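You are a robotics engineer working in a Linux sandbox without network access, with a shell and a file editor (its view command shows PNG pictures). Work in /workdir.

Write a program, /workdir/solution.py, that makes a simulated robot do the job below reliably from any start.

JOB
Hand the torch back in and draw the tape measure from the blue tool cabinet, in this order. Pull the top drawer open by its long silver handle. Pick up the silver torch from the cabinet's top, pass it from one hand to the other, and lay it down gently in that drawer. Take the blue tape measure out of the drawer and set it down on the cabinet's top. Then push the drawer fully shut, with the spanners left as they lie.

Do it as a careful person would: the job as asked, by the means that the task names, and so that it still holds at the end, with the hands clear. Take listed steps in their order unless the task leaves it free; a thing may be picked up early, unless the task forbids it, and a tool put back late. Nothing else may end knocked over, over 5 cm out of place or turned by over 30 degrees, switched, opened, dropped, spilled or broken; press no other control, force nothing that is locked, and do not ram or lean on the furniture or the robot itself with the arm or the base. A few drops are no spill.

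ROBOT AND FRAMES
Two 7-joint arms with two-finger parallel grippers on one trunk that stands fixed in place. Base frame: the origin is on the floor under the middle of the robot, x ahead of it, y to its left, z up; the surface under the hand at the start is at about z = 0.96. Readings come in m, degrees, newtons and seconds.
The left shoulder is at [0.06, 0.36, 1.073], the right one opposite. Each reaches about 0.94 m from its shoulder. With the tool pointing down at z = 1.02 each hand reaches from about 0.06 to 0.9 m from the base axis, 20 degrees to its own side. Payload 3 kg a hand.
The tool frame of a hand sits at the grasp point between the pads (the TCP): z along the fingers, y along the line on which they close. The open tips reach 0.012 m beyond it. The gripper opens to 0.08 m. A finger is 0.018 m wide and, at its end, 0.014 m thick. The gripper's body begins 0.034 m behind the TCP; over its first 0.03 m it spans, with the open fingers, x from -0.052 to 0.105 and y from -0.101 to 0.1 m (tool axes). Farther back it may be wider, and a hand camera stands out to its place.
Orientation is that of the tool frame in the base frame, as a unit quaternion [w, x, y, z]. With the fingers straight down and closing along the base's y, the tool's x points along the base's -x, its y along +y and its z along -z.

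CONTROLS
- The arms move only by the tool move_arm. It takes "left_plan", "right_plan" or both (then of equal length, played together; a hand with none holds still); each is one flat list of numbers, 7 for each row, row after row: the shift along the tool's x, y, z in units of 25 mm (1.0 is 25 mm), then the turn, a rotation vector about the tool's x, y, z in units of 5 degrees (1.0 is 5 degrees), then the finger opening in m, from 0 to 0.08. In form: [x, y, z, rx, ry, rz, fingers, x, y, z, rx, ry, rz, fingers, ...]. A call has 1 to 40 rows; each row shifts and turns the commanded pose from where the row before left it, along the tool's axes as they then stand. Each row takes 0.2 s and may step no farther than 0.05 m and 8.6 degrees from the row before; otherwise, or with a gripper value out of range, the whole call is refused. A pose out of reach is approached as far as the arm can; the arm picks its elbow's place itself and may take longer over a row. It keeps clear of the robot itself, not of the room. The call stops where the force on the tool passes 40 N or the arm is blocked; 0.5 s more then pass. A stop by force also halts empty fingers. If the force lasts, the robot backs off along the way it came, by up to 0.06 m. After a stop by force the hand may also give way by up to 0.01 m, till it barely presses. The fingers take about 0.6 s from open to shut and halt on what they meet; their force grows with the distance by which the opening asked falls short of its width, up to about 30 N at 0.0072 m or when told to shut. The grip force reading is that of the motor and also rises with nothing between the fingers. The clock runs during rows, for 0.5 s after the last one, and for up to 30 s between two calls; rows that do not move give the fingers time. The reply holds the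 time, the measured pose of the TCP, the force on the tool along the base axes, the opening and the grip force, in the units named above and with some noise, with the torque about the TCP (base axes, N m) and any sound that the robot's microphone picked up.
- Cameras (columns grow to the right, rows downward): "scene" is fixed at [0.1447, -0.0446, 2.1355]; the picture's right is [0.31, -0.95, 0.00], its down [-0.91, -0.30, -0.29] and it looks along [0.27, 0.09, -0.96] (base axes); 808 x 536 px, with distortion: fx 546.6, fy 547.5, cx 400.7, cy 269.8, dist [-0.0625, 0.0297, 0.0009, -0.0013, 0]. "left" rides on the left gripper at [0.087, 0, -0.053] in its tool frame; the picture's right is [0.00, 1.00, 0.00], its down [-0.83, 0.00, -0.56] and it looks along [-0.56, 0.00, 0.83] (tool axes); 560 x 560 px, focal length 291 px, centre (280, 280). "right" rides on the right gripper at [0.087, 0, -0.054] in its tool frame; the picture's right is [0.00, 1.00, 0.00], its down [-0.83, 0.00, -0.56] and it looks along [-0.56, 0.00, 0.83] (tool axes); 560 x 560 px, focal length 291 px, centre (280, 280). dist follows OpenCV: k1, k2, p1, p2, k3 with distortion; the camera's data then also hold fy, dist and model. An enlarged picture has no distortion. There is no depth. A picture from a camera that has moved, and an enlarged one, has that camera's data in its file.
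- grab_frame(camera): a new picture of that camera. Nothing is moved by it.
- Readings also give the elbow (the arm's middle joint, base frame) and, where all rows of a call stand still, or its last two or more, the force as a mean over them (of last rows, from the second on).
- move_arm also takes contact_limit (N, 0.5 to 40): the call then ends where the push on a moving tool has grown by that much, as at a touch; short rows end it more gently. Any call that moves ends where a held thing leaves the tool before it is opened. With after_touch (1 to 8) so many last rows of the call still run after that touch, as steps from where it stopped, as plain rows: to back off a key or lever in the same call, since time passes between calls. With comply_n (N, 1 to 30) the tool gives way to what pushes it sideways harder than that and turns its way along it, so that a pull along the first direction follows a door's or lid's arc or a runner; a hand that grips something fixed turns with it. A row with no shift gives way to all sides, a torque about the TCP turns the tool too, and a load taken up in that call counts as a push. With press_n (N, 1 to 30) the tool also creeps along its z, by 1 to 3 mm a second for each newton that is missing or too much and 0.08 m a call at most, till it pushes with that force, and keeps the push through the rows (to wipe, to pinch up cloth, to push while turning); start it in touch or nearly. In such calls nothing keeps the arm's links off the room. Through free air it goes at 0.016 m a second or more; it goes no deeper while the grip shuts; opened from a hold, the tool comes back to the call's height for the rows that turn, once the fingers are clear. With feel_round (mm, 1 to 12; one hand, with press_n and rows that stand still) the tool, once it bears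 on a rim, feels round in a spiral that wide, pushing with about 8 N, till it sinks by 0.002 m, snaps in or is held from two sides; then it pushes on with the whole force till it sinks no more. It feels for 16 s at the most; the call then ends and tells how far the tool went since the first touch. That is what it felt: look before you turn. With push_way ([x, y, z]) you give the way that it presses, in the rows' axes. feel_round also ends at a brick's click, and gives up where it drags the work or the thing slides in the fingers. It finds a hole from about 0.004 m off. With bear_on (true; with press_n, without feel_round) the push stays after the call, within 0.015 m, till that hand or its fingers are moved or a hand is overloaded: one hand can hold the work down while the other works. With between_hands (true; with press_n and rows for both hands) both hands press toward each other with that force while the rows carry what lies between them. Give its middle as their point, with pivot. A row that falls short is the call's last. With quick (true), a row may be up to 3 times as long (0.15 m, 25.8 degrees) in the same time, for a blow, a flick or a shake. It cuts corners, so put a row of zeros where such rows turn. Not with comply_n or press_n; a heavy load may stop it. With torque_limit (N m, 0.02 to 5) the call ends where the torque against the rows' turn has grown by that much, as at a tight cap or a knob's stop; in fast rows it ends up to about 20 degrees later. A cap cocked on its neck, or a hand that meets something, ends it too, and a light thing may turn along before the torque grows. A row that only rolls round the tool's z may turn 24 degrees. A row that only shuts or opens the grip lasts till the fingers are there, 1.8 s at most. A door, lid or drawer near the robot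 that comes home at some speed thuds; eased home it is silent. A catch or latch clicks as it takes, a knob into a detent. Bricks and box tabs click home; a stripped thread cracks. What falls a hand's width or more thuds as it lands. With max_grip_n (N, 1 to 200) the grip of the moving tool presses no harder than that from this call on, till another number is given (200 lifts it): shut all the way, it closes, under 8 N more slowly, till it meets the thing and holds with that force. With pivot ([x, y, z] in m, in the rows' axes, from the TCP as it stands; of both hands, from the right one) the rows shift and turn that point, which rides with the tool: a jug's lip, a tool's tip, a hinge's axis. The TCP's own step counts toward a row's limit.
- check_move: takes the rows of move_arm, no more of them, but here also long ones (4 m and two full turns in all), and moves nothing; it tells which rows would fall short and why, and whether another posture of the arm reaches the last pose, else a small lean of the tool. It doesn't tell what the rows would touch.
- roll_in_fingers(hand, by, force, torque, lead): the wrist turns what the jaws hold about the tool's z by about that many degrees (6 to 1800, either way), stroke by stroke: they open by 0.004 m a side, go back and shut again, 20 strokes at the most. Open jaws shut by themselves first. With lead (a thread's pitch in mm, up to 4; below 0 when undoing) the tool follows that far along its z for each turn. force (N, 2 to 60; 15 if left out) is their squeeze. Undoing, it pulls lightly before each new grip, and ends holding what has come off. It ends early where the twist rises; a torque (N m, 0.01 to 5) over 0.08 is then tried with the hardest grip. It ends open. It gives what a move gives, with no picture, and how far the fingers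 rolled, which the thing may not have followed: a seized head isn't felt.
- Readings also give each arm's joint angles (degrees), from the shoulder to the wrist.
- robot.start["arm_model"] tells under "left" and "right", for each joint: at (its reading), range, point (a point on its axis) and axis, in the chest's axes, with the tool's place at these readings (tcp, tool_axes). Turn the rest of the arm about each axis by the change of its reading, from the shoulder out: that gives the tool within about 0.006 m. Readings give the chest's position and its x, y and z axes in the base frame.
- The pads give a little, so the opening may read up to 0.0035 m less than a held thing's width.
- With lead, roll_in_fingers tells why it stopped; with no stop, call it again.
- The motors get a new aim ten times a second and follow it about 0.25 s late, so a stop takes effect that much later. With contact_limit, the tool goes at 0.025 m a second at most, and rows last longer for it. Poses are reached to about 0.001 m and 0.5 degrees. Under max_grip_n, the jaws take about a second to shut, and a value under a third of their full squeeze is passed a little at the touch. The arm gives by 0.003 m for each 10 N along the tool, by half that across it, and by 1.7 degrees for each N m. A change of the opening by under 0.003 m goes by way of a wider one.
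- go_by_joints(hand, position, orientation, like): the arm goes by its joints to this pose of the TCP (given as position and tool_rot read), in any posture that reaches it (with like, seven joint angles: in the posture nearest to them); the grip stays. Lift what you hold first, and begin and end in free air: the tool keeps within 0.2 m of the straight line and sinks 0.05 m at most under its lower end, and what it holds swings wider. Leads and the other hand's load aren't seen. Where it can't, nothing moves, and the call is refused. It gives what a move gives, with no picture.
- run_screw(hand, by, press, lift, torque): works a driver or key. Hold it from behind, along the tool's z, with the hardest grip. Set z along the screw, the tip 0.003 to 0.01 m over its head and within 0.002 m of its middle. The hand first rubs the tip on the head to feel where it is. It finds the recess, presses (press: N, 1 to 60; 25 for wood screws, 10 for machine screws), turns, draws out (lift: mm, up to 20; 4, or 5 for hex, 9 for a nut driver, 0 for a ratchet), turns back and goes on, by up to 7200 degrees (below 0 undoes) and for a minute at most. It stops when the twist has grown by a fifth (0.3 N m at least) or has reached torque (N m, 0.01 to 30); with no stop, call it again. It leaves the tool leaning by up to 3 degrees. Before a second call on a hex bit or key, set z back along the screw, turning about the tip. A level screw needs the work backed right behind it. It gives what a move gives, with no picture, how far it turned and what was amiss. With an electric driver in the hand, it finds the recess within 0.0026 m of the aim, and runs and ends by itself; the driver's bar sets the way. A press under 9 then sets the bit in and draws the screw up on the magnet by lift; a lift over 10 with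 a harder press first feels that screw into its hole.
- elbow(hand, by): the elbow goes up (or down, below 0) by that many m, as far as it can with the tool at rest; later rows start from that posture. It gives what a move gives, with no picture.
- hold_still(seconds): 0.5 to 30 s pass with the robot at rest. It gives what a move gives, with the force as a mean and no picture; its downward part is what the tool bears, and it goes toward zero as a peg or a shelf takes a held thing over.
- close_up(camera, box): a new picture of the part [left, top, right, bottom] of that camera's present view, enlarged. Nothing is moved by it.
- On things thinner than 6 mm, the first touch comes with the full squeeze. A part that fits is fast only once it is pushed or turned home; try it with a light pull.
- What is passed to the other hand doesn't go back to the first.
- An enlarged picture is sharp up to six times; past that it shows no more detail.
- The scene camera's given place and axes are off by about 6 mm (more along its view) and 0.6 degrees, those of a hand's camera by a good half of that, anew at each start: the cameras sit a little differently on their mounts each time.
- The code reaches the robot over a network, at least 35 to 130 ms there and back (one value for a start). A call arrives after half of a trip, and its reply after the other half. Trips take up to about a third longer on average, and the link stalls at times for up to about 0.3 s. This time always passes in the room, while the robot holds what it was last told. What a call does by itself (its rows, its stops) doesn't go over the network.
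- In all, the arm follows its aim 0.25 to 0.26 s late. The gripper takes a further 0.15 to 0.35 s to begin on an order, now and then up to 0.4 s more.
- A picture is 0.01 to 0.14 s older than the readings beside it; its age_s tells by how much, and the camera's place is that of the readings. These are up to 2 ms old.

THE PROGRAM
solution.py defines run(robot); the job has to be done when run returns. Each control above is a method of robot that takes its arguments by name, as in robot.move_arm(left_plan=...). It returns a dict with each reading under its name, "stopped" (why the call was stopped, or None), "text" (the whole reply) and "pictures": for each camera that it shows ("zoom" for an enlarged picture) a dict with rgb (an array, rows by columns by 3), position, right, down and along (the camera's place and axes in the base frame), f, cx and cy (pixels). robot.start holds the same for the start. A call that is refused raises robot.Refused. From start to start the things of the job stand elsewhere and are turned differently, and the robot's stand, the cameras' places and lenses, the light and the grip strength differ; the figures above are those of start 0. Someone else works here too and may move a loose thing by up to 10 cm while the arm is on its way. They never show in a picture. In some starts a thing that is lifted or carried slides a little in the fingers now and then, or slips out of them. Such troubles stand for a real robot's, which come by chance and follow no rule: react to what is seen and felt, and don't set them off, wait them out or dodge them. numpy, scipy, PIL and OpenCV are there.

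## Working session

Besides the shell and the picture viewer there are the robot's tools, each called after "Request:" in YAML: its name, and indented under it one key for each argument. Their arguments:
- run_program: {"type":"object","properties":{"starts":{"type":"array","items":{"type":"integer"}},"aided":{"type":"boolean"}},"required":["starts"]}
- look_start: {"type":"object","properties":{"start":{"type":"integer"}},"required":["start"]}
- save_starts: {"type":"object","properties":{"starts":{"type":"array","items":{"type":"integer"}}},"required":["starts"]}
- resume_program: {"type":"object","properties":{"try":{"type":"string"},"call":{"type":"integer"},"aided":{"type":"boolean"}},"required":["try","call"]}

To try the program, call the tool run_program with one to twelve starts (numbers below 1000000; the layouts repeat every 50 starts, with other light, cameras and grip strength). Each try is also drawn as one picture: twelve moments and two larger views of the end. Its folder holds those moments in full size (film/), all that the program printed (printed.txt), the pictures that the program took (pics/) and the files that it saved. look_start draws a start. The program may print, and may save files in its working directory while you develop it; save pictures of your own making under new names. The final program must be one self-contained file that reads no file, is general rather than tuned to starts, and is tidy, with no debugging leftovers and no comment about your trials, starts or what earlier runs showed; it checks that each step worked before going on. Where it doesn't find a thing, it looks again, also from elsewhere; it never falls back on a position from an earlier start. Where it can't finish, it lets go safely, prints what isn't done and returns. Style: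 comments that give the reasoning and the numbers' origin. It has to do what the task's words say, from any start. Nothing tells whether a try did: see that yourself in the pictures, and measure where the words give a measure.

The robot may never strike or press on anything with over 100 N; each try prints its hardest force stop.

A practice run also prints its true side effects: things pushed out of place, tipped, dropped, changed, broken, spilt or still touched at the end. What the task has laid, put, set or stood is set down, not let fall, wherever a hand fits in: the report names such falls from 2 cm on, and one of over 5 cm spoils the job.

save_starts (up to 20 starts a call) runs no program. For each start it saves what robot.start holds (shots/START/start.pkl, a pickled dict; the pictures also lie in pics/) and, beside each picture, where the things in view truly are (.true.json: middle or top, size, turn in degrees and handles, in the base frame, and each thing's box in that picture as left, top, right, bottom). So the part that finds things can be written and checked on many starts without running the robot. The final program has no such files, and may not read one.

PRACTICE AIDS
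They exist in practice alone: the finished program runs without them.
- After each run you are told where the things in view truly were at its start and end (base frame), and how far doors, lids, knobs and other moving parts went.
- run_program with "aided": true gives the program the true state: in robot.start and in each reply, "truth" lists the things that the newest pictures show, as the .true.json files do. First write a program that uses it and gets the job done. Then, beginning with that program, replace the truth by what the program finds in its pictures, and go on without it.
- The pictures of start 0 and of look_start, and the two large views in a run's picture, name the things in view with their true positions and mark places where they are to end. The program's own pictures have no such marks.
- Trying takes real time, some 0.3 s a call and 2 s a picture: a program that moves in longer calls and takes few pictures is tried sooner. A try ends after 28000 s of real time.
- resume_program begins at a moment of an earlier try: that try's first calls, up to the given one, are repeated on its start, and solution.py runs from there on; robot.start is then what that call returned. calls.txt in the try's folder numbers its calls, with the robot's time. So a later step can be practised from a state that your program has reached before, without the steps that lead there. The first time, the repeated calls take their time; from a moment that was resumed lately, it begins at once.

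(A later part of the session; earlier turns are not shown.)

```bash
cd /workdir && cat dev/src/p1_geometry.py dev/src/p2_vision.py
```

```text
"""Put the torch into the tool cabinet's top drawer and take the tape measure out.

The cabinet and the things on and in it are found by fitting their known shapes to
the pictures.  Grasps and paths are then searched against a model of the hands and
of all that was found, checked for reach, and carried out with the last stretch
under a force limit.

All places are in the cabinet's frame: the origin lies on the floor under the middle
of its front face, u runs into it, v to the left and z up.  Lengths are in metres and
angles in degrees.  A pose is a 4 x 4 matrix; most functions also take a stack of them.
"""
from collections import namedtuple

import cv2
import numpy as np
from scipy.spatial.transform import Rotation

HANDS = ("left", "right")
OTHER = {"left": "right", "right": "left"}
RANDOM = np.random.default_rng(0)

# The cabinet's make, as measured on it by triangulation and touch.
DEPTH, HALF_WIDTH = 0.46, 0.34      # the top, over its rim
MAT_Z, RIM_Z, RIM_WIDTH = 0.96, 0.968, 0.01
RAIL_Z = 0.93                       # underside of the rail above the top drawer
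FLOOR_Z, WALL_Z, PANEL_Z = 0.852, 0.912, 0.928      # drawer: floor, walls, front panel
DRAWER_FRONT, DRAWER_BACK, DRAWER_HALF = 0.02, 0.422, 0.30      # its inside when shut
HANDLE_U, HANDLE_Z, HANDLE_HALF, HANDLE_THICK = -0.032, 0.916, 0.288, 0.024
TRAVEL = 0.375                      # of the drawer's runners

# The torch: x runs along it from its middle to its head.  Radii at these stations.
TORCH_STATIONS = (-0.0835, 0.023, 0.042, 0.0835)
TORCH_RADII = (0.015, 0.015, 0.022, 0.022)
# The tape measure: x points to its hook, y along the reel's axis and z up when it stands
# on its foot.  Half of its length, thickness and height, and its outline in x and z.
TAPE_HALF = np.array([0.036, 0.018, 0.033])
TAPE_OUTLINE = [(-0.032, -0.033), (0.032, -0.033), (0.035, -0.03), (0.035, -0.005), (0.029, 0.016), (0.022, 0.026),
                (0.012, 0.031), (0.002, 0.032), (-0.01, 0.03), (-0.022, 0.023), (-0.031, 0.011), (-0.035, -0.005),
                (-0.035, -0.03)]
SPANNER_HALF = np.array([0.087, 0.015, 0.0045])


# ---------------------------------------------------------------- geometry

def unit(v):
    return v / (np.linalg.norm(v, axis=-1, keepdims=True) + 1e-12)


def triples(x, y, z):
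    return np.stack(np.broadcast_arrays(x, y, z), -1).astype(float)


def shift(x=0.0, y=0.0, z=0.0):
    step = triples(x, y, z)
    pose = np.tile(np.eye(4), step.shape[:-1] + (1, 1))
    pose[..., :3, 3] = step
    return pose


def turn(x=0.0, y=0.0, z=0.0):
    """The turn by the rotation vector (x, y, z)."""
    vector = triples(x, y, z)
    pose = np.tile(np.eye(4), vector.shape[:-1] + (1, 1))
    matrix = Rotation.from_rotvec(vector.reshape(-1, 3), degrees=True).as_matrix()
    pose[..., :3, :3] = matrix.reshape(vector.shape[:-1] + (3, 3))
    return pose


def turn_of(pose):
    return Rotation.from_matrix(pose[..., :3, :3]).as_rotvec(degrees=True)


def placed(pose, points):
    """Points given in a frame of this pose, in the frame round it."""
    return np.asarray(points) @ np.swapaxes(pose[..., :3, :3], -1, -2) + pose[..., None, :3, 3]


def flat_pose(spot, z):
    """The pose at height z for spot = (u, v, heading)."""
    spot = np.asarray(spot, float)
    return shift(spot[..., 0], spot[..., 1], z) @ turn(z=spot[..., 2])


def heading(vector):
    return np.degrees(np.arctan2(vector[..., 1], vector[..., 0]))


def wrapped(angle):
    return (angle + 180) % 360 - 180


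def lattice(*axes):
    return np.stack(np.meshgrid(*axes, indexing="ij"), -1).reshape(-1, len(axes))


def search(cost, centre, spread, rounds=12, count=80):
    """Minimise cost (rows of parameters -> numbers) by the cross-entropy method.

    It needs no gradients, and neither picture scores nor clearances have useful ones.
    """
    best = centre = np.array(centre, float)
    spread = np.array(spread, float)
    for _ in range(rounds):
        rows = centre + spread * RANDOM.standard_normal((count, len(centre)))
        rows[0], rows[1] = best, centre
        costs = cost(rows)
        elite = rows[np.argsort(costs)[:count // 8]]
        best, centre = elite[0], elite.mean(0)
        spread = 0.3 * spread + 0.7 * elite.std(0)
    return best, costs.min()


def best_fits(score, grid, spread, tries=6):
    """(parameters, score) of the best places of a grid, each polished; the best first.

    spread is about the grid's step.  Neighbours of a place already taken are passed
    over, so that the tries go to different peaks.
    """
    scores = np.concatenate([score(grid[i:i + 4000]) for i in range(0, len(grid), 4000)])
    fits = []
    for _ in range(tries):
        seed = grid[np.argmax(scores)]
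        scores[np.all(np.abs(grid - seed) <= 2.5 * np.array(spread), axis=1)] = -np.inf
        row, cost = search(lambda rows: -score(rows), seed, spread)
        fits.append((row, -cost))
    return sorted(fits, key=lambda fit: -fit[1])


# ---------------------------------------------------------------- pictures

class View:
    """One picture with its camera.  Readings are NaN where it shows nothing of a point."""

    def __init__(self, picture, frame, mount=(0, 0, 0)):
        """frame takes base axes to the working ones; mount corrects the camera's place."""
        self.lens = picture
        axes = np.column_stack([picture["right"], picture["down"], picture["along"]])
        self.axes = frame[:3, :3] @ axes
        self.eye = placed(frame, [picture["position"]])[0] + self.axes @ mount
        self.screens = []
        red, green, blue = cv2.split(cv2.GaussianBlur(picture["rgb"].astype(np.float32), (0, 0), 0.8))
        # Logarithms and ratios do not change with the lighting; the added constants
        # keep the grain of dark pixels from counting as contrast or colour.
        warm = np.maximum(red, green)
        self.layers = {"light": np.log((red + green + blue) / 3 + 10),
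                       "blue": (blue - warm) / (blue + warm + 20),
                       "brass": (np.minimum(red, green) - blue) / (blue + warm + 20)}

    def reframe(self, spot):
        step = np.linalg.inv(flat_pose(spot, 0))
        self.axes, self.eye = step[:3, :3] @ self.axes, placed(step, [self.eye])[0]

    def project(self, points):
        """Pixel columns and rows, counted from the picture's corner, and depths."""
        x, y, depth = np.moveaxis((points - self.eye) @ self.axes, -1, 0)
        depth = np.maximum(depth, 1e-3)
        x, y = np.clip(x / depth, -2, 2), np.clip(y / depth, -2, 2)
        if "dist" in self.lens:
            k1, k2, p1, p2, k3 = self.lens["dist"]
            r2 = x * x + y * y
            gain = 1 + r2 * (k1 + r2 * (k2 + r2 * k3))
            x, y = (x * gain + 2 * p1 * x * y + p2 * (r2 + 2 * x * x),
                    y * gain + 2 * p2 * x * y + p1 * (r2 + 2 * y * y))
        return (self.lens["cx"] + self.lens["f"] * x,
                self.lens["cy"] + self.lens.get("fy", self.lens["f"]) * y, depth)

    def blank(self, balls):
        """Take what these balls (x, y, z, radius) cover out of the picture."""
        covered = np.zeros(self.layers["light"].shape, np.uint8)
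        for column, row, depth, radius in zip(*self.project(balls[:, :3]), balls[:, 3]):
            if depth > 2 * radius:
                size = 1.2 * (radius + 0.002) * self.lens["f"] / depth
                cv2.circle(covered, (int(column), int(row)), int(size), 1, -1)
        for layer in self.layers.values():
            layer[covered > 0] = np.nan

    def read(self, layer, points):
        column, row, _ = self.project(points)
        column = np.where(self.screened(points), -9, column)
        maps = [(m - 0.5).astype(np.float32).reshape(-1, m.shape[-1]) for m in (column, row)]
        values = cv2.remap(self.layers[layer], *maps, cv2.INTER_LINEAR, borderValue=np.nan)
        return values.reshape(column.shape)

    def screened(self, points):
        """Which points in the drawer lie behind a screen: a level sheet (u from, u to, z)."""
        hidden = np.zeros(points.shape[:-1], bool)
        for near, far, z in self.screens:
            share = (z - points[..., 2]) / (self.eye[2] - points[..., 2] + 1e-9)
            u = points[..., 0] + share * (self.eye[0] - points[..., 0])
            hidden |= (share > 0) & (share < 1) & (u > near) & (u < far)
        return hidden & (points[..., 2] < RAIL_Z)

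    def step(self, layer, inside, outside, scale):
        """How much higher the layer is inside than outside, from -1 to 1.

        Saturating at scale makes a long faint edge count for more than one glint.
        """
        return np.tanh((self.read(layer, inside) - self.read(layer, outside)) / scale)


def agreement(votes):
    """The mean of the votes (places x points, one array a view) that could be read.

    Half of one view's points are added as abstentions where fewer than all of them
    were seen, so that a glimpse of a thing never scores as high as the whole of it.
    """
    full = votes[0].shape[-1]
    votes = np.concatenate(votes, -1)
    seen = np.isfinite(votes).sum(-1)
    return np.nansum(votes, -1) / np.maximum(seen, (seen + full) / 2)


def camera_mount(picture, tool, opening):
    """How far a hand's camera sits off its given place, along the camera's axes.

    The border between each dark pad and its white finger is always in view at a
    known place.  Its three corners in the tool's frame are from the gripper's shape.
    """
    view = View(picture, np.linalg.inv(tool))
    corners = np.array([[0.009, 0.0095, 0.0085], [0.009, 0.0095, -0.0046], [-0.009, 0.0083, -0.0054]])
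    share = np.linspace(0.1, 0.9, 8)[:, None]
    border = np.vstack([a + share * (b - a) for a, b in zip(corners, corners[1:])]) + [0, opening / 2, 0]
    to_white = np.repeat([[0, 1, 0], [0, 0.5, -0.87]], len(share), axis=0)
    border, to_white = (np.vstack([a, a * [1, -1, 1]]) for a in (border, to_white))

    def score(mounts):
        points = border - (mounts @ view.axes.T)[:, None]
        return agreement([view.step("light", points + gap * to_white, points - gap * to_white, 1.0)
                          for gap in (0.0005, 0.0015)])

    # The mounts are off by some 3.5 mm; the grid covers more than twice that.
    steps = np.arange(-0.009, 0.0091, 0.001)
    mount, quality = best_fits(score, lattice(steps, steps, steps), [0.001] * 3, tries=2)[0]
    return mount if quality > 0.3 else np.zeros(3)


def rim_score(views, spots, gap):
    """How well a blue rim runs round a grey mat for cabinets at these spots (x, y, heading)."""
    share = np.linspace(-0.95, 0.95, 14)
    edge = np.vstack([triples(side, share, 0) for side in (-1, 1)] + [triples(share, side, 0) for side in (-1, 1)])
    outward = np.trunc(edge)
    edge = edge * [DEPTH / 2 - RIM_WIDTH, HALF_WIDTH - RIM_WIDTH, 0] + [DEPTH / 2, 0, 0]
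    poses = flat_pose(spots, 0)
    points, outward = placed(poses, edge), outward @ np.swapaxes(poses[:, :3, :3], 1, 2)
    votes = []
    for view in views:
        # Where the rim's inner wall faces the camera, the blue begins down at the mat.
        points[..., 2] = np.where(((view.eye - points) * outward).sum(-1) < 0, MAT_Z, RIM_Z)
        votes.append(view.step("blue", points + gap * outward, points - gap * outward, 0.1))
    return votes


def find_cabinet(views):
    """The cabinet's spot, to some 15 mm, from views in base axes; None if it isn't seen."""
    for view in views:
        # Thicken the rim to the grid's step, or the grid would miss it.
        size = int(0.012 * view.lens["f"] / (view.eye[2] - MAT_Z)) | 1
        view.layers["blue"] = cv2.dilate(view.layers["blue"], np.ones((size, size), np.uint8))

    def score(spots):
        return sum(np.nansum(votes, -1) for votes in rim_score(views, spots, 0.012))

    # Anywhere in reach, with its front turned more or less to the robot.
    grid = lattice(np.arange(0.2, 0.9, 0.015), np.arange(-0.7, 0.7, 0.015), np.arange(-60, 61, 3))
    grid = grid[np.abs(grid[:, 2] - heading(grid)) < 40]
    spot, votes = best_fits(score, grid, [0.012, 0.012, 2.5], tries=8)[0]
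    return spot if votes > 20 else None


def refine_cabinet(views):
    """The spot of the cabinet near the views' origin, and the quality of the fit."""
    grid = lattice(np.arange(-0.04, 0.041, 0.005), np.arange(-0.04, 0.041, 0.005), np.arange(-4, 4.1, 1))
    spot, _ = best_fits(lambda s: agreement(rim_score(views, s, 0.005)), grid, [0.004, 0.004, 0.8], tries=3)[0]
    spot, cost = search(lambda s: -agreement(rim_score(views, s, 0.002)), spot, [0.002, 0.002, 0.4])
    return spot, -cost


def lying_torch(spots, level):
    """It rests on the rims of its head and its tail, which raises the head by 3 degrees."""
    return flat_pose(spots, level + 0.019) @ turn(y=-3)


def torch_score(views, poses, gap=0.003):
    """How well the outline of a torch at these poses has bright metal in it and less outside."""
    stations = np.linspace(-0.078, 0.078, 12)
    radius = np.interp(stations, TORCH_STATIONS, TORCH_RADII)[:, None]
    middle = placed(poses, triples(stations, 0, 0))
    # Both ends are rounded, so the side stops a little short of the full length.
    ends = placed(poses, triples([-0.0805, 0.0815], 0, 0))
    end_radius = np.array([[TORCH_RADII[0]], [TORCH_RADII[-1]]])
    axis = poses[:, None, :3, 0]
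    votes = []
    for view in views:
        side = unit(np.cross(axis, middle - view.eye))
        parts = []
        for across in (side, -side):
            outside = middle + (radius + gap) * across
            parts += [view.step("light", middle + (radius - gap) * across, outside, 0.4),
                      view.step("light", middle + 0.25 * radius * across, outside, 0.4)]
        # Each round end shows as an ellipse, whose outer half belongs to the outline.
        sight = unit(ends - view.eye)
        side = unit(np.cross(axis, sight))
        outward = unit(np.cross(sight, side)) * [[-1], [1]]
        bulge = np.cross(side, axis)
        bulge *= np.sign((bulge * outward).sum(-1, keepdims=True))
        # But the tail's face mirrors the dark ground, so there the brightness ends at the nearer half.
        bulge[:, 0] *= -np.sign((bulge[:, 0] * sight[:, 0]).sum(-1, keepdims=True))
        for sideways in (-0.6, -0.2, 0.2, 0.6):
            edge = ends + end_radius * (sideways * side + np.sqrt(1 - sideways ** 2) * bulge)
            parts.append(view.step("light", edge - gap * outward, edge + gap * outward, 0.4))
        votes.append(np.concatenate(parts, -1))
    return agreement(votes)


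def find_torch(views, area, level):
    """Pose and quality of the best torch lying at this level in area = (u from, u to, v from, v to)."""
    grid = lattice(np.arange(area[0], area[1], 0.012), np.arange(area[2], area[3], 0.012), np.arange(0, 360, 15))
    fits = best_fits(lambda s: torch_score(views, lying_torch(s, level), 0.007), grid, [0.008, 0.008, 8], tries=4)
    # Both ends look much alike at first, so each fit is also tried the other way round.
    seeds = [spot + [0, 0, flip] for spot, _ in fits for flip in (0, 180)]
    spot, cost = min((search(lambda s: -torch_score(views, lying_torch(s, level)), seed, [0.005, 0.005, 4])
                      for seed in seeds), key=lambda fit: fit[1])
    return lying_torch(spot, level), -cost


def find_oil_can(views):
    """Pose (x along the spout) and quality of the blue can with its brass spout."""
    def body_score(spots):
        axis = triples(spots[:, :1], spots[:, 1:2], MAT_Z + np.linspace(0.01, 0.065, 6))
        votes = []
        for view in views:
            side = unit(np.cross([0, 0, 1], axis - view.eye))
            votes += [np.concatenate([view.step("blue", axis + r * side, axis + np.sign(r) * 0.047 * side, 0.15)
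                                      for r in (-0.032, -0.01, 0.01, 0.032)], -1)]
        return agreement(votes)

    def spout_score(spots):
        spout = placed(flat_pose(spots, MAT_Z), triples(
            [0, 0, 0.01, 0.02, 0.03, 0.045, 0.06, 0.075, 0.09, 0.105], 0,
            [0.105, 0.12, 0.155, 0.165, 0.172, 0.178, 0.181, 0.183, 0.183, 0.183]))
        return agreement([np.tanh(view.read("brass", spout) / 0.15) for view in views])

    grid = lattice(np.arange(0.04, DEPTH - 0.04, 0.008), np.arange(0.04 - HALF_WIDTH, HALF_WIDTH - 0.04, 0.008))
    body, quality = best_fits(body_score, grid, [0.006, 0.006], tries=3)[0]
    near = np.arange(-0.008, 0.009, 0.004)
    spot, _ = best_fits(spout_score, lattice(body[0] + near, body[1] + near, np.arange(0, 360, 3)),
                        [0.003, 0.003, 3], tries=2)[0]
    return flat_pose(spot, MAT_Z), quality


def find_jug(views):
    """Pose and quality of the clear jug, which shows by the bright lines of its rim and foot."""
    angle = np.radians(np.arange(0, 360, 10))
    ring = triples(np.cos(angle), np.sin(angle), 0)

    def score(spots):
        votes = []
        for view in views:
            parts = []
            for radius, height, points in ((0.0585, 0.145, ring), (0.042, 0.003, ring[::2])):
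                centre = triples(spots[:, :1], spots[:, 1:], MAT_Z + height)
                parts.append(view.step("light", centre + radius * points, centre + (radius + 0.006) * points, 0.1))
            votes.append(np.concatenate(parts, -1))
        return agreement(votes)

    grid = lattice(np.arange(0.05, DEPTH - 0.05, 0.003), np.arange(0.05 - HALF_WIDTH, HALF_WIDTH - 0.05, 0.003))
    spot, quality = best_fits(score, grid, [0.003, 0.003], tries=3)[0]
    return shift(*spot, MAT_Z), quality


def find_spanners(views, area):
    """Poses of the spanners in the drawer: thin bright bars with dark floor round them."""
    along = np.linspace(-0.06, 0.06, 9)
    ends = np.array([-1, -1, 1, 1])
    inside = triples(np.r_[along, along, 0.072 * ends], np.r_[0 * along, 0 * along, 0.008 * np.array([-1, 1, -1, 1])], 0)
    outside = triples(np.r_[along, along, 0.097 * ends], np.r_[0 * along + 0.012, 0 * along - 0.012, 0 * ends], 0)

    def score(spots):
        poses = flat_pose(spots, FLOOR_Z + SPANNER_HALF[2])
        return agreement([view.step("light", placed(poses, inside), placed(poses, outside), 0.4) for view in views])

    grid = lattice(np.arange(area[0], area[1], 0.02), np.arange(area[2], area[3], 0.007), np.arange(-90, 90, 6))
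    across = grid[np.abs(grid[:, 2]) > 45]
    grid = np.vstack([grid, across + [0.007, 0, 0], across + [0.014, 0, 0]])
    spanners = []
    for spot, quality in best_fits(score, grid, [0.015, 0.006, 4], tries=10):
        pose = flat_pose(spot, FLOOR_Z + SPANNER_HALF[2])
        if quality > 0.55 and all(abs((np.linalg.inv(known) @ pose)[1, 3]) > 0.025 for known in spanners):
            spanners.append(pose)
    return spanners


def tape_surface():
    """The tape measure's skin in patches 0.004 square, and points on its edges.

    A patch is a point, a normal as long as its share of that square, and whether it is blue.
    """
    corners = np.array(TAPE_OUTLINE + TAPE_OUTLINE[:1])
    run = np.r_[0, np.cumsum(np.linalg.norm(np.diff(corners, axis=0), axis=1))]
    x, z = (np.interp(np.arange(0, run[-1], 0.004), run, each) for each in corners.T)
    outline = triples(x, 0, z)
    normals = unit(np.cross([0, -1, 0], np.roll(outline, 1, 0) - np.roll(outline, -1, 0)))
    patches, edges = [], []
    for k, (point, normal) in enumerate(zip(outline, normals)):
        for y in np.arange(-0.014, 0.015, 0.004):
            lock = np.hypot(point[0] - 0.02, point[2] - 0.027) < 0.009 and abs(y) < 0.008
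            patches.append([*(point + 0.003 * lock * normal + [0, y, 0]), *normal, lock])
        if k % 2:
            edges += [[*(point + [0, side * 0.0155, 0]), *(np.cos(a) * normal + [0, side * np.sin(a), 0])]
                      for side in (-1, 1) for a in (0.1, 0.55, 1.0, 1.45)]
    for side in (-1, 1):
        # Each face has a raised blue disc, with a steel clip on one and a black label on the other.
        half_x, half_z = (0.012, 0.024) if side > 0 else (0.02, 0.012)
        for x, z in lattice(*[np.arange(-0.030, 0.031, 0.004)] * 2):
            disc = np.hypot(x, z) < 0.027
            if z < 0 or np.hypot(x, z) < 0.032:
                patches.append([x - 0.002, side * (0.018 if disc else 0.016), z, 0, side, 0,
                                disc and (abs(x) > half_x or abs(z) > half_z)])
        # From the edge only the discs' rims show, and only till the case hides them.
        for angle in np.radians(np.arange(0, 360, 9)):
            x, z = np.cos(angle), np.sin(angle)
            patches.append([0.026 * x - 0.002, side * 0.018, 0.026 * z, 0.6 * x, 0.8 * side, 0.6 * z, True])
    return np.array(patches), np.array(edges)


TAPE_PATCHES, TAPE_EDGES = tape_surface()
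# The lock, and the foot of each disc.
TAPE_BLUE_PARTS = [(0.022, 0, 0.029), (-0.002, -0.018, -0.019), (-0.002, 0.018, -0.019)]


def tape_score(views, poses, every=1):
    """How well the blue and the dark outline of a tape measure at these poses fit, summed over the views."""
    patches, edges = TAPE_PATCHES[::every], TAPE_EDGES[::every]
    to_world = np.swapaxes(poses[:, :3, :3], 1, 2)
    points, normals = placed(poses, patches[:, :3]), patches[:, 3:6] @ to_world
    rims, outward = placed(poses, edges[:, :3]), edges[:, 3:] @ to_world
    total = 0
    for view in views:
        area = every * np.maximum(0, (normals * unit(view.eye - points)).sum(-1))
        blue = np.clip(view.read("blue", points) / 0.08 - 0.4, 0, 1)
        match = np.nansum(area * np.where(patches[:, 6], 2 * blue - 1, -blue), -1)
        # A face seen square on has some 100 blue patches, the edge a third of that.  Dividing by
        # the root of the number, as in a correlation, keeps the two comparable.
        total += match / np.sqrt(100 * (area * patches[:, 6] * np.isfinite(blue)).sum(-1) + 500)
        grazing = np.exp(-((outward * unit(view.eye - rims)).sum(-1) / 0.2) ** 2)
        darker = view.step("light", rims + 0.002 * outward, rims - 0.002 * outward, 0.25)
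        total += 0.5 * np.nansum(grazing * darker, -1) / grazing.sum(-1)
    return total


def resting_tape(spots, level, roll):
    """Standing on its foot (roll 0) or lying on one of its faces (roll 90 or -90)."""
    return flat_pose(spots, level + TAPE_HALF[1 if roll else 2]) @ turn(x=roll)


def find_tape(views, area, level):
    """Pose and quality of the best tape measure resting at this level in the area."""
    places = lattice(np.arange(area[0], area[1], 0.004), np.arange(area[2], area[3], 0.004))
    around = 0.035 * turn(z=np.arange(0, 360, 45))[:, :3, 0]
    fits = []
    for roll, tries in ((0, 5), (90, 2), (-90, 2)):
        def score(spots, every=1):
            return tape_score(views, resting_tape(spots, level, roll), every)

        # Only those poses are tried that put a blue part of it on a small blue spot of a picture.
        grid = []
        for part in placed(resting_tape([0, 0, 0], level, roll), TAPE_BLUE_PARTS):
            blue = [view.read("blue", triples(*places.T, part[2])[:, None] + np.vstack([0 * around[0], around])) > 0.08
                    for view in views]
            likely = sum(each[:, 0] * (8 - each[:, 1:].sum(1)) for each in blue) + RANDOM.random(len(places))
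            for yaw in range(0, 360, 15):
                chosen = places[np.argsort(-likely)[:60]] - placed(turn(z=yaw), [part])[0, :2]
                grid.append(triples(*chosen.T, yaw))
        for spot, _ in best_fits(lambda spots: score(spots, 7), np.vstack(grid), [0.005, 0.005, 10], tries):
            spot, cost = search(lambda spots: -score(spots), spot, [0.003, 0.003, 6], rounds=8, count=40)
            fits.append((resting_tape(spot, level, roll), -cost))
    return max(fits, key=lambda fit: fit[1])
```

```bash
cd /workdir && cat dev/src/p3_model.py
```

```text
# ---------------------------------------------------------------- the model of hands and room

# A stance is a hand's pose as six numbers: u, v, z, the lean of the fingers from straight
# down (a level rotation vector) and the yaw.  Paths are straight lines in these numbers,
# so that a yaw of over half a turn can be taken the way round that the wrist allows.
DOWN = turn(y=180)
INWARD, UP = np.eye(6)[[0, 2]]
WIDE = 0.08
CAMERA_AT = np.array([0.087, 0, -0.053])
CAMERA_AXES = np.array([[0, 1, 0], [-0.828, 0, -0.561], [-0.561, 0, 0.828]]).T
# The arms are mirror images of each other.
MIRROR = {"left": 1, "right": -1}


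def pose_of(stance):
    u, v, z, lean_u, lean_v, yaw = np.moveaxis(np.asarray(stance, float), -1, 0)
    return shift(u, v, z) @ turn(lean_u, lean_v) @ turn(z=yaw) @ DOWN


def stance_of(pose, near_yaw=0.0):
    fingers = pose[..., :3, 2]
    lean = unit(np.cross([0, 0, -1], fingers)) * np.degrees(np.arccos(np.clip(-fingers[..., 2:], -1, 1)))
    yaw = heading((turn(-lean[..., 0], -lean[..., 1]) @ pose @ DOWN)[..., :3, 0])
    return np.concatenate([pose[..., :3, 3], lean[..., :2], (near_yaw + wrapped(yaw - near_yaw))[..., None]], -1)


def dense(path, step, twist):
    """The path with stances put in, so that no two are more than step and twist apart."""
    stances = [np.asarray(path[0], float)]
    for a, b in zip(path, path[1:]):
        change = np.asarray(b) - a
        turned = np.linalg.norm(change[3:5]) + abs(change[5])
        parts = int(np.ceil(max(np.linalg.norm(change[:3]) / step, turned / twist, 1e-3)))
        stances += [a + change * k / parts for k in range(1, parts + 1)]
    return np.array(stances)


def hand_balls(hand, opening):
    """Balls (x, y, z, radius) that fill the gripper and the last link, in the tool's frame."""
    finger = [(x, y, 0.008, 0.004) for x in (-0.005, 0.005) for y in (0.004, 0.010)]
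    finger += [(x, 0.0075, z, 0.0075) for x in (-0.002, 0.002) for z in (0.003, -0.005)]
    finger += [(0, 0.011, -0.015, 0.011), (0, 0.014, -0.027, 0.012)]
    balls = [(x, side * (opening / 2 + y), z, r) for x, y, z, r in finger for side in (-1, 1)]
    balls += [(x, y, -0.046, 0.012) for x in (-0.008, 0.008) for y in np.linspace(-0.09, 0.09, 11)]
    balls += [(0, y, z, 0.022) for y in np.linspace(-0.081, 0.081, 7) for z in (-0.066, -0.088)]
    # The box on one side of the body, and the camera with its stalk on the other.
    balls += [(-0.039, y, z, 0.014) for y in (-0.006, 0.006) for z in (-0.054, -0.073)]
    balls += [(0.093, 0, -0.067, 0.021)] + [(x, 0, -0.108 + 0.436 * x, 0.007) for x in np.arange(0.025, 0.08, 0.009)]
    # The flange, the last link, and the knob on its side.
    balls += [(0, 0, -0.095, 0.033)] + [(0, 0, z, 0.047) for z in np.arange(-0.135, -0.26, -0.03)]
    balls += [(-r, MIRROR[hand] * r, -0.131, 0.025) for r in (0.028, 0.046)]
    return np.array(balls)


# An upright prism in its own frame, with the corners of its outline rounded by radius.
Prism = namedtuple("Prism", "pose half radius", defaults=[0.0])


def block(u, v, z):
    low, high = np.array([u, v, z]).T
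    return Prism(shift(*(low + high) / 2), (high - low) / 2)


def post(radius, low, high):
    return Prism(shift(z=(low + high) / 2), np.array([radius, radius, (high - low) / 2]), radius)


def moved(pose, prisms):
    return [prism._replace(pose=pose @ prism.pose) for prism in prisms]


def gap_to(prism, centres, radii):
    """The least distance of each set of balls from the prism; below 0 where they overlap."""
    pose = prism.pose.astype(np.float32)
    x, y, z = np.abs(pose[:3, :3].T @ (centres.reshape(-1, 3) - pose[:3, 3]).T)
    half_x, half_y, half_z = map(float, prism.half)
    x, y, z = x - (half_x - prism.radius), y - (half_y - prism.radius), z - half_z

    def corner(a, b):
        return np.sqrt(np.maximum(a, 0) ** 2 + np.maximum(b, 0) ** 2) + np.minimum(np.maximum(a, b), 0)

    return (corner(corner(x, y) - prism.radius, z).reshape(centres.shape[:-1]) - radii).min(-1)


SOLIDS = {
    "torch": moved(turn(y=90), [post(0.015, -0.0835, 0.03), post(0.022, 0.03, 0.0835)]),
    "tape": [Prism(turn(x=90), TAPE_HALF[[0, 2, 1]], 0.012)],
    "spanner": [Prism(np.eye(4), SPANNER_HALF, 0.012)],
    # Its body, its handle and lever, and its spout.
    "oil can": [post(0.04, 0, 0.115), block((-0.068, 0), (-0.012, 0.012), (0, 0.14)),
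                block((-0.005, 0.125), (-0.012, 0.012), (0.12, 0.19))],
    # Wide enough for the handle on any side.
    "jug": [post(0.09, 0, 0.148)],
}
CARRIED_BALLS = {
    "torch": np.array([(s, 0, 0, np.interp(s, TORCH_STATIONS, TORCH_RADII)) for s in np.linspace(-0.073, 0.07, 12)]),
    "tape": np.array([(x, y, z, 0.012) for x in (-0.024, 0, 0.024) for y in (-0.006, 0.006) for z in (-0.0215, 0, 0.0215)]),
}

# A thing in a hand: its name, its pose in the tool's frame and the width it is held by.
Load = namedtuple("Load", "name grip width")


class World:
    """Where everything is, and how near a hand at some stance comes to it."""

    def __init__(self, shoulders):
        self.shoulders = shoulders
        self.opening = 0.0
        self.things = {}        # name -> pose, of those that lie somewhere
        self.spanners = []

    def slide_drawer(self, opening):
        step = shift(self.opening - opening)
        self.opening = opening
        self.spanners = [step @ pose for pose in self.spanners]
        self.things = {name: step @ pose if pose[2, 3] < RAIL_Z else pose for name, pose in self.things.items()}

    def drawer_area(self, margin):
        return (DRAWER_FRONT - self.opening + margin, DRAWER_BACK - self.opening - margin,
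                margin - DRAWER_HALF, DRAWER_HALF - margin)

    def screens(self):
        """What hides things in the drawer: the top, and the front panel with the handle."""
        return [(-0.003, DEPTH, RAIL_Z), (-0.003, DEPTH, RIM_Z),
                (HANDLE_U - self.opening, DRAWER_FRONT + 0.003 - self.opening, PANEL_Z)]

    def solids(self):
        """All prisms; the first is the cabinet's top and the second the drawer's floor."""
        width, inside, panel = (-HALF_WIDTH, HALF_WIDTH), (-DRAWER_HALF, DRAWER_HALF), DRAWER_HALF + 0.012
        rim = (MAT_Z - 0.01, RIM_Z)
        solids = [block((0, DEPTH), width, (RAIL_Z, MAT_Z)),
                  block((-self.opening, DRAWER_BACK - self.opening), inside, (0.835, FLOOR_Z)),
                  block((HANDLE_U, DEPTH), width, (0, 0.835)),
                  block((0, RIM_WIDTH), width, rim), block((DEPTH - RIM_WIDTH, DEPTH), width, rim)]
        drawer = [block((0, DRAWER_FRONT), (-panel, panel), (0.835, PANEL_Z)),
                  block((HANDLE_U, 0), (-HANDLE_HALF, HANDLE_HALF), (PANEL_Z - HANDLE_THICK, PANEL_Z)),
                  block((DRAWER_BACK, DRAWER_BACK + 0.02), inside, (0.835, WALL_Z))]
        for side in (-1, 1):
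            solids += [block((0, DEPTH), sorted((side * (HALF_WIDTH - RIM_WIDTH), side * HALF_WIDTH)), (0, RIM_Z))]
            drawer += [block((0, DRAWER_BACK), sorted((side * DRAWER_HALF, side * panel)), (0.835, WALL_Z))]
        solids += moved(shift(-self.opening), drawer)
        for name, pose in [*self.things.items(), *(("spanner", pose) for pose in self.spanners)]:
            solids += moved(pose, SOLIDS[name])
        return solids

    def wrist(self, hand, poses):
        """The wrist's centre, its direction from the tool's axis, and the elbow.

        The elbow is kept above the line from the shoulder to the wrist.  The lengths are
        those between the points of the robot's arm_model.
        """
        shoulder, axis = self.shoulders[hand], poses[..., :3, 2]
        centre = hub = poses[..., :3, 3] - 0.207 * axis
        for _ in range(3):
            span = np.linalg.norm(centre - shoulder, axis=-1, keepdims=True)
            line = (centre - shoulder) / span
            along = np.clip((span ** 2 + 0.327 ** 2 - 0.393 ** 2) / (2 * span), -0.327, 0.327)
            elbow = shoulder + along * line + np.sqrt(0.327 ** 2 - along ** 2) * unit([0, 0, 1] - line[..., 2:] * line)
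            back = unit(elbow - centre)
            offset = unit(back - (back * axis).sum(-1, keepdims=True) * axis)
            centre = hub + 0.088 * offset
        return centre, offset, elbow

    def roll(self, hand, poses):
        """The last joint's angle from the middle of its range, which ends at 164 each way."""
        offset = self.wrist(hand, poses)[1]
        angle = np.degrees(np.arctan2((offset * poses[..., :3, 1]).sum(-1), (offset * poses[..., :3, 0]).sum(-1)))
        return wrapped(angle + 45 * MIRROR[hand])

    def strain(self, hand, poses):
        """A cost that grows from 0 to 1 and over as the arm nears the ends of its reach."""
        span = np.linalg.norm(self.wrist(hand, poses)[0] - self.shoulders[hand], axis=-1)
        return (np.maximum(0, (span - 0.66) / 0.05) ** 4 + np.maximum(0, (0.3 - span) / 0.08) ** 2
                + np.maximum(0, (np.abs(self.roll(hand, poses)) - 125) / 35) ** 2)

    def arm_balls(self, hand, poses, opening):
        """Centres and radii of balls for the hand, the wrist and the end of the forearm."""
        balls = hand_balls(hand, opening)
        centre, offset, elbow = self.wrist(hand, poses)
        back = unit(elbow - centre)
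        # The forearm joins the wrist from one side.
        side = -MIRROR[hand] * np.cross(poses[..., :3, 2], offset)
        links = [centre - 0.044 * offset, centre, centre + 0.075 * side, centre + 0.07 * side + 0.08 * back,
                 centre + 0.03 * side + 0.18 * back]
        return (np.concatenate([placed(poses, balls[:, :3]), np.stack(links, -2)], -2),
                np.r_[balls[:, 3], [0.06] * len(links)])

    def ball_gaps(self, centres, radii):
        """The gap to each solid, as the last axis.  Solids far from all the balls count as 0.05 away."""
        centres, radii = centres.astype(np.float32), radii.astype(np.float32)
        flat = centres.reshape(-1, len(radii), 3)
        low, high = (flat.min(0) - radii[:, None]).min(0), (flat.max(0) + radii[:, None]).max(0)
        solids = self.solids()
        gaps = np.full(centres.shape[:-2] + (len(solids),), 0.05)
        for i, prism in enumerate(solids):
            extent = np.abs(prism.pose[:3, :3]) @ prism.half + 0.05
            if np.all(prism.pose[:3, 3] + extent > low) and np.all(prism.pose[:3, 3] - extent < high):
                gaps[..., i] = gap_to(prism, centres, radii)
        return gaps

    def gaps(self, hand, poses, opening, load=None):
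        centres, radii = self.arm_balls(hand, poses, opening)
        if load:
            balls = CARRIED_BALLS[load.name]
            centres = np.concatenate([centres, placed(poses @ load.grip, balls[:, :3])], -2)
            radii = np.r_[radii, balls[:, 3]]
        return self.ball_gaps(centres, radii)

    def least_gap(self, hand, path, opening, load=None):
        return self.gaps(hand, pose_of(dense(path, 0.006, 3)), opening, load).min()


# The cameras place things to about 2 mm, and the arm gets to within 1 mm.
LEAST_GAP = 0.003


def crowding(gaps, margin=0.015):
    """A cost for being nearer than margin to solids; steep under LEAST_GAP."""
    return (np.maximum(0, 1 - gaps / margin) ** 2 + 3 * np.maximum(0, 1 - gaps / (LEAST_GAP + 0.001))).sum(-1)


def way_out(world, hand, stance, opening, load=None):
    """A path from a stance among things up to free air, or None."""
    # High enough for a torch that has sagged by 25 degrees in the fingers to clear the rim.
    top = max(stance[2] + 0.07, RIM_Z + 0.085)

    def paths(rows):
        first = stance + rows[:, :6]
        second = first + rows[:, 6:]
        return np.stack([0 * first + stance, first, second, second + np.maximum(0, top - second[:, 2:3]) * UP], 1)

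    def cost(rows):
        corners = paths(rows)
        share = np.linspace(0.125, 1, 8)[:, None]
        poses = pose_of(corners[:, :-1, None] + share * np.diff(corners, axis=1)[:, :, None])
        trouble = (crowding(world.gaps(hand, poses, opening, load)) + world.strain(hand, poses)).reshape(len(rows), -1)
        steps = np.diff(corners, axis=1)
        return (trouble.max(1) + trouble.mean(1) + 1.5 * np.linalg.norm(steps[..., :3], axis=-1).sum(1)
                + np.linalg.norm(steps[..., 3:], axis=-1).sum(1) / 100)

    # Straight up, back along the fingers, and level towards the robot as from under the top.
    back = -pose_of(stance)[:3, 2]
    guesses = np.array([[*first, 0, 0, 0, *second, 0, 0, 0] for first, second in (
        ((0, 0, 0.02), (0, 0, 0.03)), (0.03 * back, 0.04 * back), ((-0.05, 0, 0.002), (-0.09, 0, 0.02)))])
    guesses = guesses[np.argsort(cost(guesses))]
    enough = max(LEAST_GAP, min(0.01, world.gaps(hand, pose_of(stance), opening, load).min() - 0.0005))
    if world.least_gap(hand, paths(guesses)[0], opening, load) >= enough:
        return paths(guesses)[0]
    for guess in guesses:
        row, _ = search(cost, guess, [0.015, 0.015, 0.008, 4, 4, 5, 0.025, 0.025, 0.015, 5, 5, 8], rounds=14, count=64)
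        if world.least_gap(hand, paths(row[None])[0], opening, load) >= LEAST_GAP:
            return paths(row[None])[0]
    return None


def free_routes(world, hand, start, goal, opening, load=None):
    """Clear paths through free air, the lowest first: what is carried low can't fall far."""
    enough = min(0.025, world.gaps(hand, pose_of([start, goal]), opening, load).min() - 0.001)
    routes = []
    for turns in (0, -360, 360):
        end = goal + [0, 0, 0, 0, 0, wrapped(goal[5] - start[5]) + start[5] - goal[5] + turns]
        roll = world.roll(hand, pose_of(dense([start, end], 0.05, 10)))
        # A jump in the roll means that the last joint would have to pass its stop.
        routes.append((np.abs(np.diff(roll)).max() > 90, abs(end[5] - start[5]), end))
    for _, turned, end in sorted(routes, key=lambda route: route[:2])[:2]:
        for rise in (None, 0, 0.04, 0.1, 0.17, 0.25):
            level = 0 if rise is None else min(1.33, max(start[2], end[2]) + rise)
            a, b = (stance + max(0, level - stance[2]) * UP for stance in (start, end))
            # Straight, or round either corner of the rectangle between the two.
            for corner in ((0.5, 0.5), (0, 1), (1, 0)):
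                path = [start, a, a + (b - a) * [*corner, 0.5, 0.5, 0.5, 0.5], b, end]
                if turned < 340 and world.gaps(hand, pose_of(dense(path, 0.02, 8)), opening, load).min() >= enough:
                    yield path
                    break


def looking(eye, target, down):
    """The stance that puts the hand's camera at eye, with target just above the fingers in its picture."""
    sight = unit(np.subtract(target, eye))
    right = unit(np.cross(down, sight))
    camera = np.eye(4)
    camera[:3, :3], camera[:3, 3] = np.column_stack([right, np.cross(sight, right), sight]), eye
    in_tool = shift(*CAMERA_AT)
    in_tool[:3, :3] = CAMERA_AXES
    # The fingers begin 14 degrees under the picture's middle.
    return stance_of(camera @ turn(x=-12) @ np.linalg.inv(in_tool))


# ---------------------------------------------------------------- grasps and places

# The middle of the pads lies this far beyond the TCP.
PAD = shift(z=0.0035)
# Where the torch is held: by the head, or by the barrel well clear of its switch.  They are
# far enough apart for two hands.  Station, width, and the turn that puts the camera outward.
HEAD, BARREL = (0.058, 0.044, 180), (-0.025, 0.030, 0)

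# A way to take a thing.  At frame's origin the pads close along its y, from above if nothing
# is changed.  slack: the shift along x and z, the pitch, roll and skew that each cost 1.
Pinch = namedtuple("Pinch", "frame width slack")
Grasp = namedtuple("Grasp", "cost hand stance opening load firm")


def pinches(name, pose):
    if name == "torch":
        return [Pinch(pose @ shift(station) @ turn(z=camera), width, (0.005, 0.004, 30, 30, 3))
                for station, width, camera in (HEAD, BARREL)]
    # The tape measure can be taken across either of its level axes, best across the thin one.
    return [Pinch(flat_pose([*pose[:2, 3], heading(pose[:3, axis]) + flip], pose[2, 3]), 2 * TAPE_HALF[axis],
                  (0.02, 0.02, 70, 10, 20))
            for axis in range(3) if abs(pose[2, axis]) < 0.5 for flip in (-90, 90)]


def pinching(pinch, rows):
    along, up, pitch, roll, skew = np.moveaxis(rows, -1, 0)
    return (pinch.frame @ shift(along, 0, up) @ turn(z=skew) @ turn(x=roll) @ turn(y=pitch)
            @ DOWN @ np.linalg.inv(PAD))


def grasps(world, hand, name):
    """The best grasps of each kind that leave the hand clear of everything."""
    pose, found = world.things[name], []
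    for pinch in pinches(name, pose):
        # Wide jaws forgive more, narrow ones fit in more places.
        for opening, handicap in {min(WIDE, pinch.width + 0.016): 0.3, min(WIDE, pinch.width + 0.036): 0}.items():
            def cost(rows):
                poses = pinching(pinch, rows)
                # Past 0.03 from its middle the pads would be off the thing.
                off = np.maximum(0, np.hypot(rows[:, 0], rows[:, 1]) - 0.028) / 0.002
                return (crowding(world.gaps(hand, poses, opening)) + world.strain(hand, poses)
                        + ((rows / pinch.slack) ** 2).sum(1) + off)

            # From above, and, under the cabinet's top, low with the camera uppermost.
            for pitch in (0, 65) if pose[2, 3] < RAIL_Z and pose[0, 3] > -0.06 else (0,):
                row, value = search(cost, [0, 0, pitch, 0, 0], np.minimum(pinch.slack, 20) * 0.6, rounds=14, count=48)
                tool = pinching(pinch, row)
                if world.gaps(hand, tool, opening).min() >= LEAST_GAP and np.hypot(*row[:2]) < 0.031:
                    # As the jaws shut they turn the thing square to the pads.
                    load = Load(name, np.linalg.inv(pinching(pinch, row * [1, 1, 1, 0, 0])) @ pose, pinch.width)
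                    firm = abs(row[0]) < 0.018 and abs(row[4]) < 20 and pinch.width < 0.07
                    found.append(Grasp(value + handicap + (0 if firm else 2), hand, stance_of(tool), opening, load, firm))
    return found


def release_opening(load):
    return min(WIDE, load.width + 0.02)


def places(world, hand, load, resting, seeds, spread, wish):
    """(stance, pose of the thing) for setting the load down, the best first.

    resting turns rows of parameters into poses of the thing; wish is a cost for those poses.
    """
    balls = CARRIED_BALLS[load.name]

    def gaps(things):
        own = world.ball_gaps(placed(things, balls[:, :3]), balls[:, 3])
        own[..., 0 if things[0, 2, 3] > RAIL_Z else 1] = 0.05      # what it is to rest on
        return np.minimum(own, world.gaps(hand, things @ np.linalg.inv(load.grip), release_opening(load)))

    def cost(rows):
        things = resting(rows)
        return crowding(gaps(things), 0.025) + world.strain(hand, things @ np.linalg.inv(load.grip)) + wish(things)

    seeds = np.array(seeds, float)
    fits = sorted((search(cost, seed, spread, count=48) for seed in seeds[np.argsort(cost(seeds))[:8]]),
                  key=lambda fit: fit[1])
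    things = resting(np.array([row for row, _ in fits]))
    return [(stance_of(thing @ np.linalg.inv(load.grip)), thing)
            for thing, gap in zip(things, gaps(things).min(1)) if gap >= LEAST_GAP]


def torch_places(world, hand, load):
    """In the open part of the drawer, out of the way to the tape measure, and lengthwise so that it won't roll."""
    tape = world.things.get("tape")

    def wish(things):
        under_top = things[:, 0, 3] + 0.0835 * np.abs(things[:, 0, 0]) + 0.03
        cost = 2 * things[:, 1, 0] ** 2 + np.maximum(0, under_top) / 0.03
        if tape is not None:
            apart = things[:, :2, 3] - tape[:2, 3]
            cost += 2 * np.exp(-(apart[:, 1] / 0.12) ** 2) + 2 * np.exp(-(apart ** 2).sum(1) / 0.15 ** 2)
        return cost

    seeds = lattice(np.linspace(0.09 - world.opening, 0, 4), np.arange(-0.24, 0.25, 0.04), [0, 180], [0])
    return places(world, hand, load, lambda rows: lying_torch(rows[:, :3], FLOOR_Z) @ turn(x=rows[:, 3]),
                  seeds, [0.015, 0.015, 5, 6], wish)


def tape_places(world, hand, load, now, roll, on_top):
    """Near the middle of the top, or else in the open part of the drawer."""
    level, middle = (MAT_Z, (0.4 * DEPTH, 0)) if on_top else (FLOOR_Z, (-0.4 * world.opening, 0))
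    area = (0.07, DEPTH - 0.07, -0.2, 0.25) if on_top else (0.05 - world.opening, -0.02, -0.25, 0.26)

    def wish(things):
        turned = wrapped(heading(things[:, :3, 0]) - heading(now[:3, 0])) / (180 if on_top else 45)
        apart = things[:, :2, 3] - (middle if on_top else (middle[0], now[1, 3]))
        return ((apart / (0.1 if on_top else 0.05, 0.15)) ** 2).sum(1) + turned ** 2

    seeds = lattice(np.linspace(*area[:2], 4), np.linspace(*area[2:], 13), heading(now[:3, 0]) + np.arange(0, 360, 45))
    return places(world, hand, load, lambda rows: resting_tape(rows, level, roll), seeds, [0.015, 0.015, 12], wish)


def top_places(world, hand, load):
    """Any free place on the top, for a thing that has to be given up."""
    seeds = lattice(np.linspace(0.1, DEPTH - 0.1, 3), np.linspace(-0.2, 0.2, 5), np.arange(0, 360, 45))

    def resting(rows):
        return lying_torch(rows, MAT_Z) if load.name == "torch" else resting_tape(rows, MAT_Z, 0)

    return places(world, hand, load, resting, seeds, [0.015, 0.015, 12], lambda things: 0)


def free_part(load):
    """The part of a held torch that the other hand can take."""
    held_at = np.linalg.inv(load.grip)[0, 3]
    apart = HEAD[0] - BARREL[0]
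    if held_at > 0.02:
        return (min(BARREL[0], held_at - apart), *BARREL[1:])
    return (np.clip(held_at + apart, HEAD[0], 0.072), *HEAD[1:])


def taking_over(torch, part, roll, pitch):
    """The pose of a hand that takes this part of a torch, rolled round it from its upper side."""
    station, _, camera = part
    return torch @ shift(station) @ turn(x=roll) @ turn(z=camera) @ turn(y=pitch) @ DOWN @ np.linalg.inv(PAD)


def meetings(world, giver, load, part):
    """(giver's stance, taker's roll, taker's pitch) for passing the torch, the best first.

    Each hand leans in from its own side, about a quarter turn from the other.  They meet
    low over the mat, where a torch that slips has not far to fall.
    """
    taker = OTHER[giver]
    balls = hand_balls(giver, WIDE), hand_balls(taker, WIDE)

    def poses(rows):
        torch = shift(*rows[:, :3].T) @ turn(z=rows[:, 3]) @ turn(y=rows[:, 4]) @ turn(x=rows[:, 5])
        return torch @ np.linalg.inv(load.grip), taking_over(torch, part, rows[:, 6], rows[:, 7])

    def cost(rows):
        giving, taking = poses(rows)
        a, b = (placed(pose, each[:, :3]).astype(np.float32) for pose, each in zip((giving, taking), balls))
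        apart = np.linalg.norm(a[:, :, None] - b[:, None], axis=-1) - balls[0][:, 3:] - balls[1][:, 3]
        total = crowding(apart.min((1, 2))[:, None], 0.02) + crowding(world.gaps(giver, giving, WIDE, load), 0.03)
        for hand, pose in ((giver, giving), (taker, taking)):
            away = pose @ shift(z=-0.09)
            total += world.strain(hand, pose) + world.strain(hand, away) + crowding(world.gaps(hand, away, WIDE), 0.03)
        total += crowding(world.gaps(taker, taking, WIDE), 0.03)
        past_middle = np.maximum(0, np.abs(rows[:, :2] - (DEPTH / 2, 0)) - (0.08, 0.15)) / 0.06
        return (total + (past_middle ** 2).sum(1) + (rows[:, 2] - MAT_Z) / 0.05 + (rows[:, 4] / 20) ** 2
                + ((np.abs(rows[:, 6]) - 85) / 15) ** 2 + (rows[:, 7] / 15) ** 2)

    towards = heading(np.array([DEPTH / 2, 0, 0]) - (world.shoulders["left"] + world.shoulders["right"]) / 2)
    fits = []
    for ahead in (1, -1):
        for swing in (-25, 0, 25):
            lean = 45 * MIRROR[giver] * ahead
            seed = [0.17, 0.08, MAT_Z + 0.1, towards + swing + 90 * (1 - ahead), 0, -lean, 2 * lean, 0]
            fits.append(search(cost, seed, [0.04, 0.05, 0.01, 8, 4, 6, 4, 4], rounds=10, count=40))
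    return [(stance_of(poses(row[None])[0][0]), row[6], row[7]) for row, _ in sorted(fits, key=lambda fit: fit[1])]
```

```bash
cd /workdir && cat dev/src/p4_arms.py
```

```text
# ---------------------------------------------------------------- the robot

class Stuck(Exception):
    """A step could not be done; the text says why."""


class Dropped(Stuck):
    """The thing has left the fingers."""


class Arms:
    """The robot's controls in terms of stances in the working frame."""

    def __init__(self, robot):
        self.robot, self.reply = robot, robot.start
        self.from_base = np.eye(4)
        self.opening = dict.fromkeys(HANDS, WIDE)      # as last asked for
        self.load = dict.fromkeys(HANDS)
        # Rows start from the commanded pose, which no reading gives, so it is kept here.
        self.at = {hand: stance_of(self.pose(hand)) for hand in HANDS}
        self.mount = {hand: camera_mount(robot.start["pictures"][hand], self.pose(hand), self.width(hand))
                      for hand in HANDS}

    def reframe(self, spot):
        """Work from now on in the frame that lies at this spot of the present one."""
        step = np.linalg.inv(flat_pose(spot, 0))
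        self.from_base = step @ self.from_base
        self.at = {hand: stance_of(step @ pose_of(at), at[5]) for hand, at in self.at.items()}

    def shoulders(self):
        start = self.robot.start
        chest = shift(*start["chest position"])
        return {hand: placed(self.from_base @ chest, start["arm_model"][hand]["point"])[0] for hand in HANDS}

    def pose(self, hand):
        w, x, y, z = self.reply[hand + "_tool_rot"]
        pose = shift(*self.reply[hand + "_position"])
        pose[:3, :3] = Rotation.from_quat([x, y, z, w]).as_matrix()
        return self.from_base @ pose

    def width(self, hand):
        return self.reply[hand + "_gripper_width"]

    def outfit(self, hand):
        """How far apart the fingers are, and what they hold."""
        load = self.load[hand]
        return load.width if load else self.opening[hand], load

    def plan(self, hand, stances):
        poses = pose_of(stances)
        steps = np.linalg.inv(poses[:-1]) @ poses[1:]
        rows = np.column_stack([steps[:, :3, 3] / 0.025, turn_of(steps) / 5, np.full(len(steps), self.opening[hand])])
        return {hand + "_plan": rows.ravel().tolist()}

    def can_follow(self, hand, path):
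        for size in (1, 1.5, 2.5, 4):
            stances = dense([self.at[hand], *path], 0.06 * size, 15 * size)
            if len(stances) <= 41:
                break
        try:
            return "every row is in reach" in self.robot.check_move(**self.plan(hand, stances))["text"]
        except self.robot.Refused:
            return False

    def move(self, hand, path, step=0.035, touch=None):
        """Follow the path, step metres in each row of 0.2 s.  False if the hand didn't get to its end.

        With touch (N) the hand creeps, and stops where it meets that force.
        """
        stances = dense([self.at[hand], *path], step, min(8, 400 * step))
        limit = {"contact_limit": touch} if touch else {}
        for first in range(0, len(stances) - 1, 40):
            part = stances[first:first + 41]
            self.reply = self.robot.move_arm(**self.plan(hand, part), **limit)
            arrived = not self.reply["stopped"] and "out of reach" not in self.reply["text"]
            self.at[hand] = part[-1] if arrived else self.stance_near(hand, part)
            self.check_loads()
            if not arrived:
                return False
        return True

    def swing(self, hand, stance, posture):
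        """Go by the joints to this stance, in the posture nearest to the given one."""
        pose = np.linalg.inv(self.from_base) @ pose_of(stance)
        x, y, z, w = Rotation.from_matrix(pose[:3, :3]).as_quat().tolist()
        try:
            self.reply = self.robot.go_by_joints(hand=hand, position=pose[:3, 3].tolist(),
                                                 orientation=[w, x, y, z], like=posture)
        except self.robot.Refused:
            return False
        self.at[hand] = self.stance_near(hand, stance[None]) if self.reply["stopped"] else stance
        return not self.reply["stopped"]

    def raise_elbow(self, hand, height):
        """Left to itself the elbow drifts down and out, towards the walls and the joints' stops."""
        lack = height - self.reply[hand + "_elbow"][2]
        if lack > 0.04:
            self.reply = self.robot.elbow(hand=hand, by=float(lack))
            self.check_loads()

    def stance_near(self, hand, stances):
        """The measured stance, with its yaw counted like that of the nearest of these."""
        pose = self.pose(hand)
        errors = np.linalg.inv(pose) @ pose_of(stances)
        distance = np.linalg.norm(errors[:, :3, 3], axis=1) + 0.002 * np.linalg.norm(turn_of(errors), axis=1)
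        return stance_of(pose, stances[np.argmin(distance), 5])

    def check_loads(self):
        for hand, load in self.load.items():
            # Both things are at least 0.028 thick, so jaws this near shut hold neither.
            if load and self.width(hand) < 0.015:
                self.load[hand] = None
                raise Dropped(f"the {load.name} slipped out of the {hand} hand")

    def set_fingers(self, hand, opening):
        """Open or shut the fingers and return the width that they come to."""
        self.opening[hand] = float(opening)
        self.reply = self.robot.move_arm(**self.plan(hand, [self.at[hand]] * 4))
        if self.reply["stopped"]:
            self.at[hand] = self.stance_near(hand, self.at[hand][None])
        return self.width(hand)

    def view(self, hand, near=None, size=0.12):
        """A picture from the hand; with near, an enlarged one of what lies within size of that point."""
        if near is None:
            picture = self.robot.grab_frame(camera=hand)["pictures"][hand]
        else:
            x, y, depth = (placed(np.linalg.inv(self.pose(hand)), [near])[0] - CAMERA_AT) @ CAMERA_AXES
            lens = self.robot.start["pictures"][hand]
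            side, depth = len(lens["rgb"]), max(depth, 0.03)
            half = min(lens["f"] * size / depth, side / 2)
            middle = np.clip(side / 2 + lens["f"] * np.array([x, y]) / depth, half, side - half)
            box = [int(edge) for edge in (*middle - half, *middle + half)]
            picture = self.robot.close_up(camera=hand, box=box)["pictures"]["zoom"]
        view = View(picture, self.from_base, self.mount[hand])
        for each in HANDS:
            balls = hand_balls(each, self.width(each))
            if each == hand:
                # Of its own hand a camera sees the fingers and the front of the body.
                balls = balls[(balls[:, 0] < 0.02) & (balls[:, 2] > -0.05)]
            view.blank(np.column_stack([placed(self.pose(each), balls[:, :3]), balls[:, 3]]))
        return view
```

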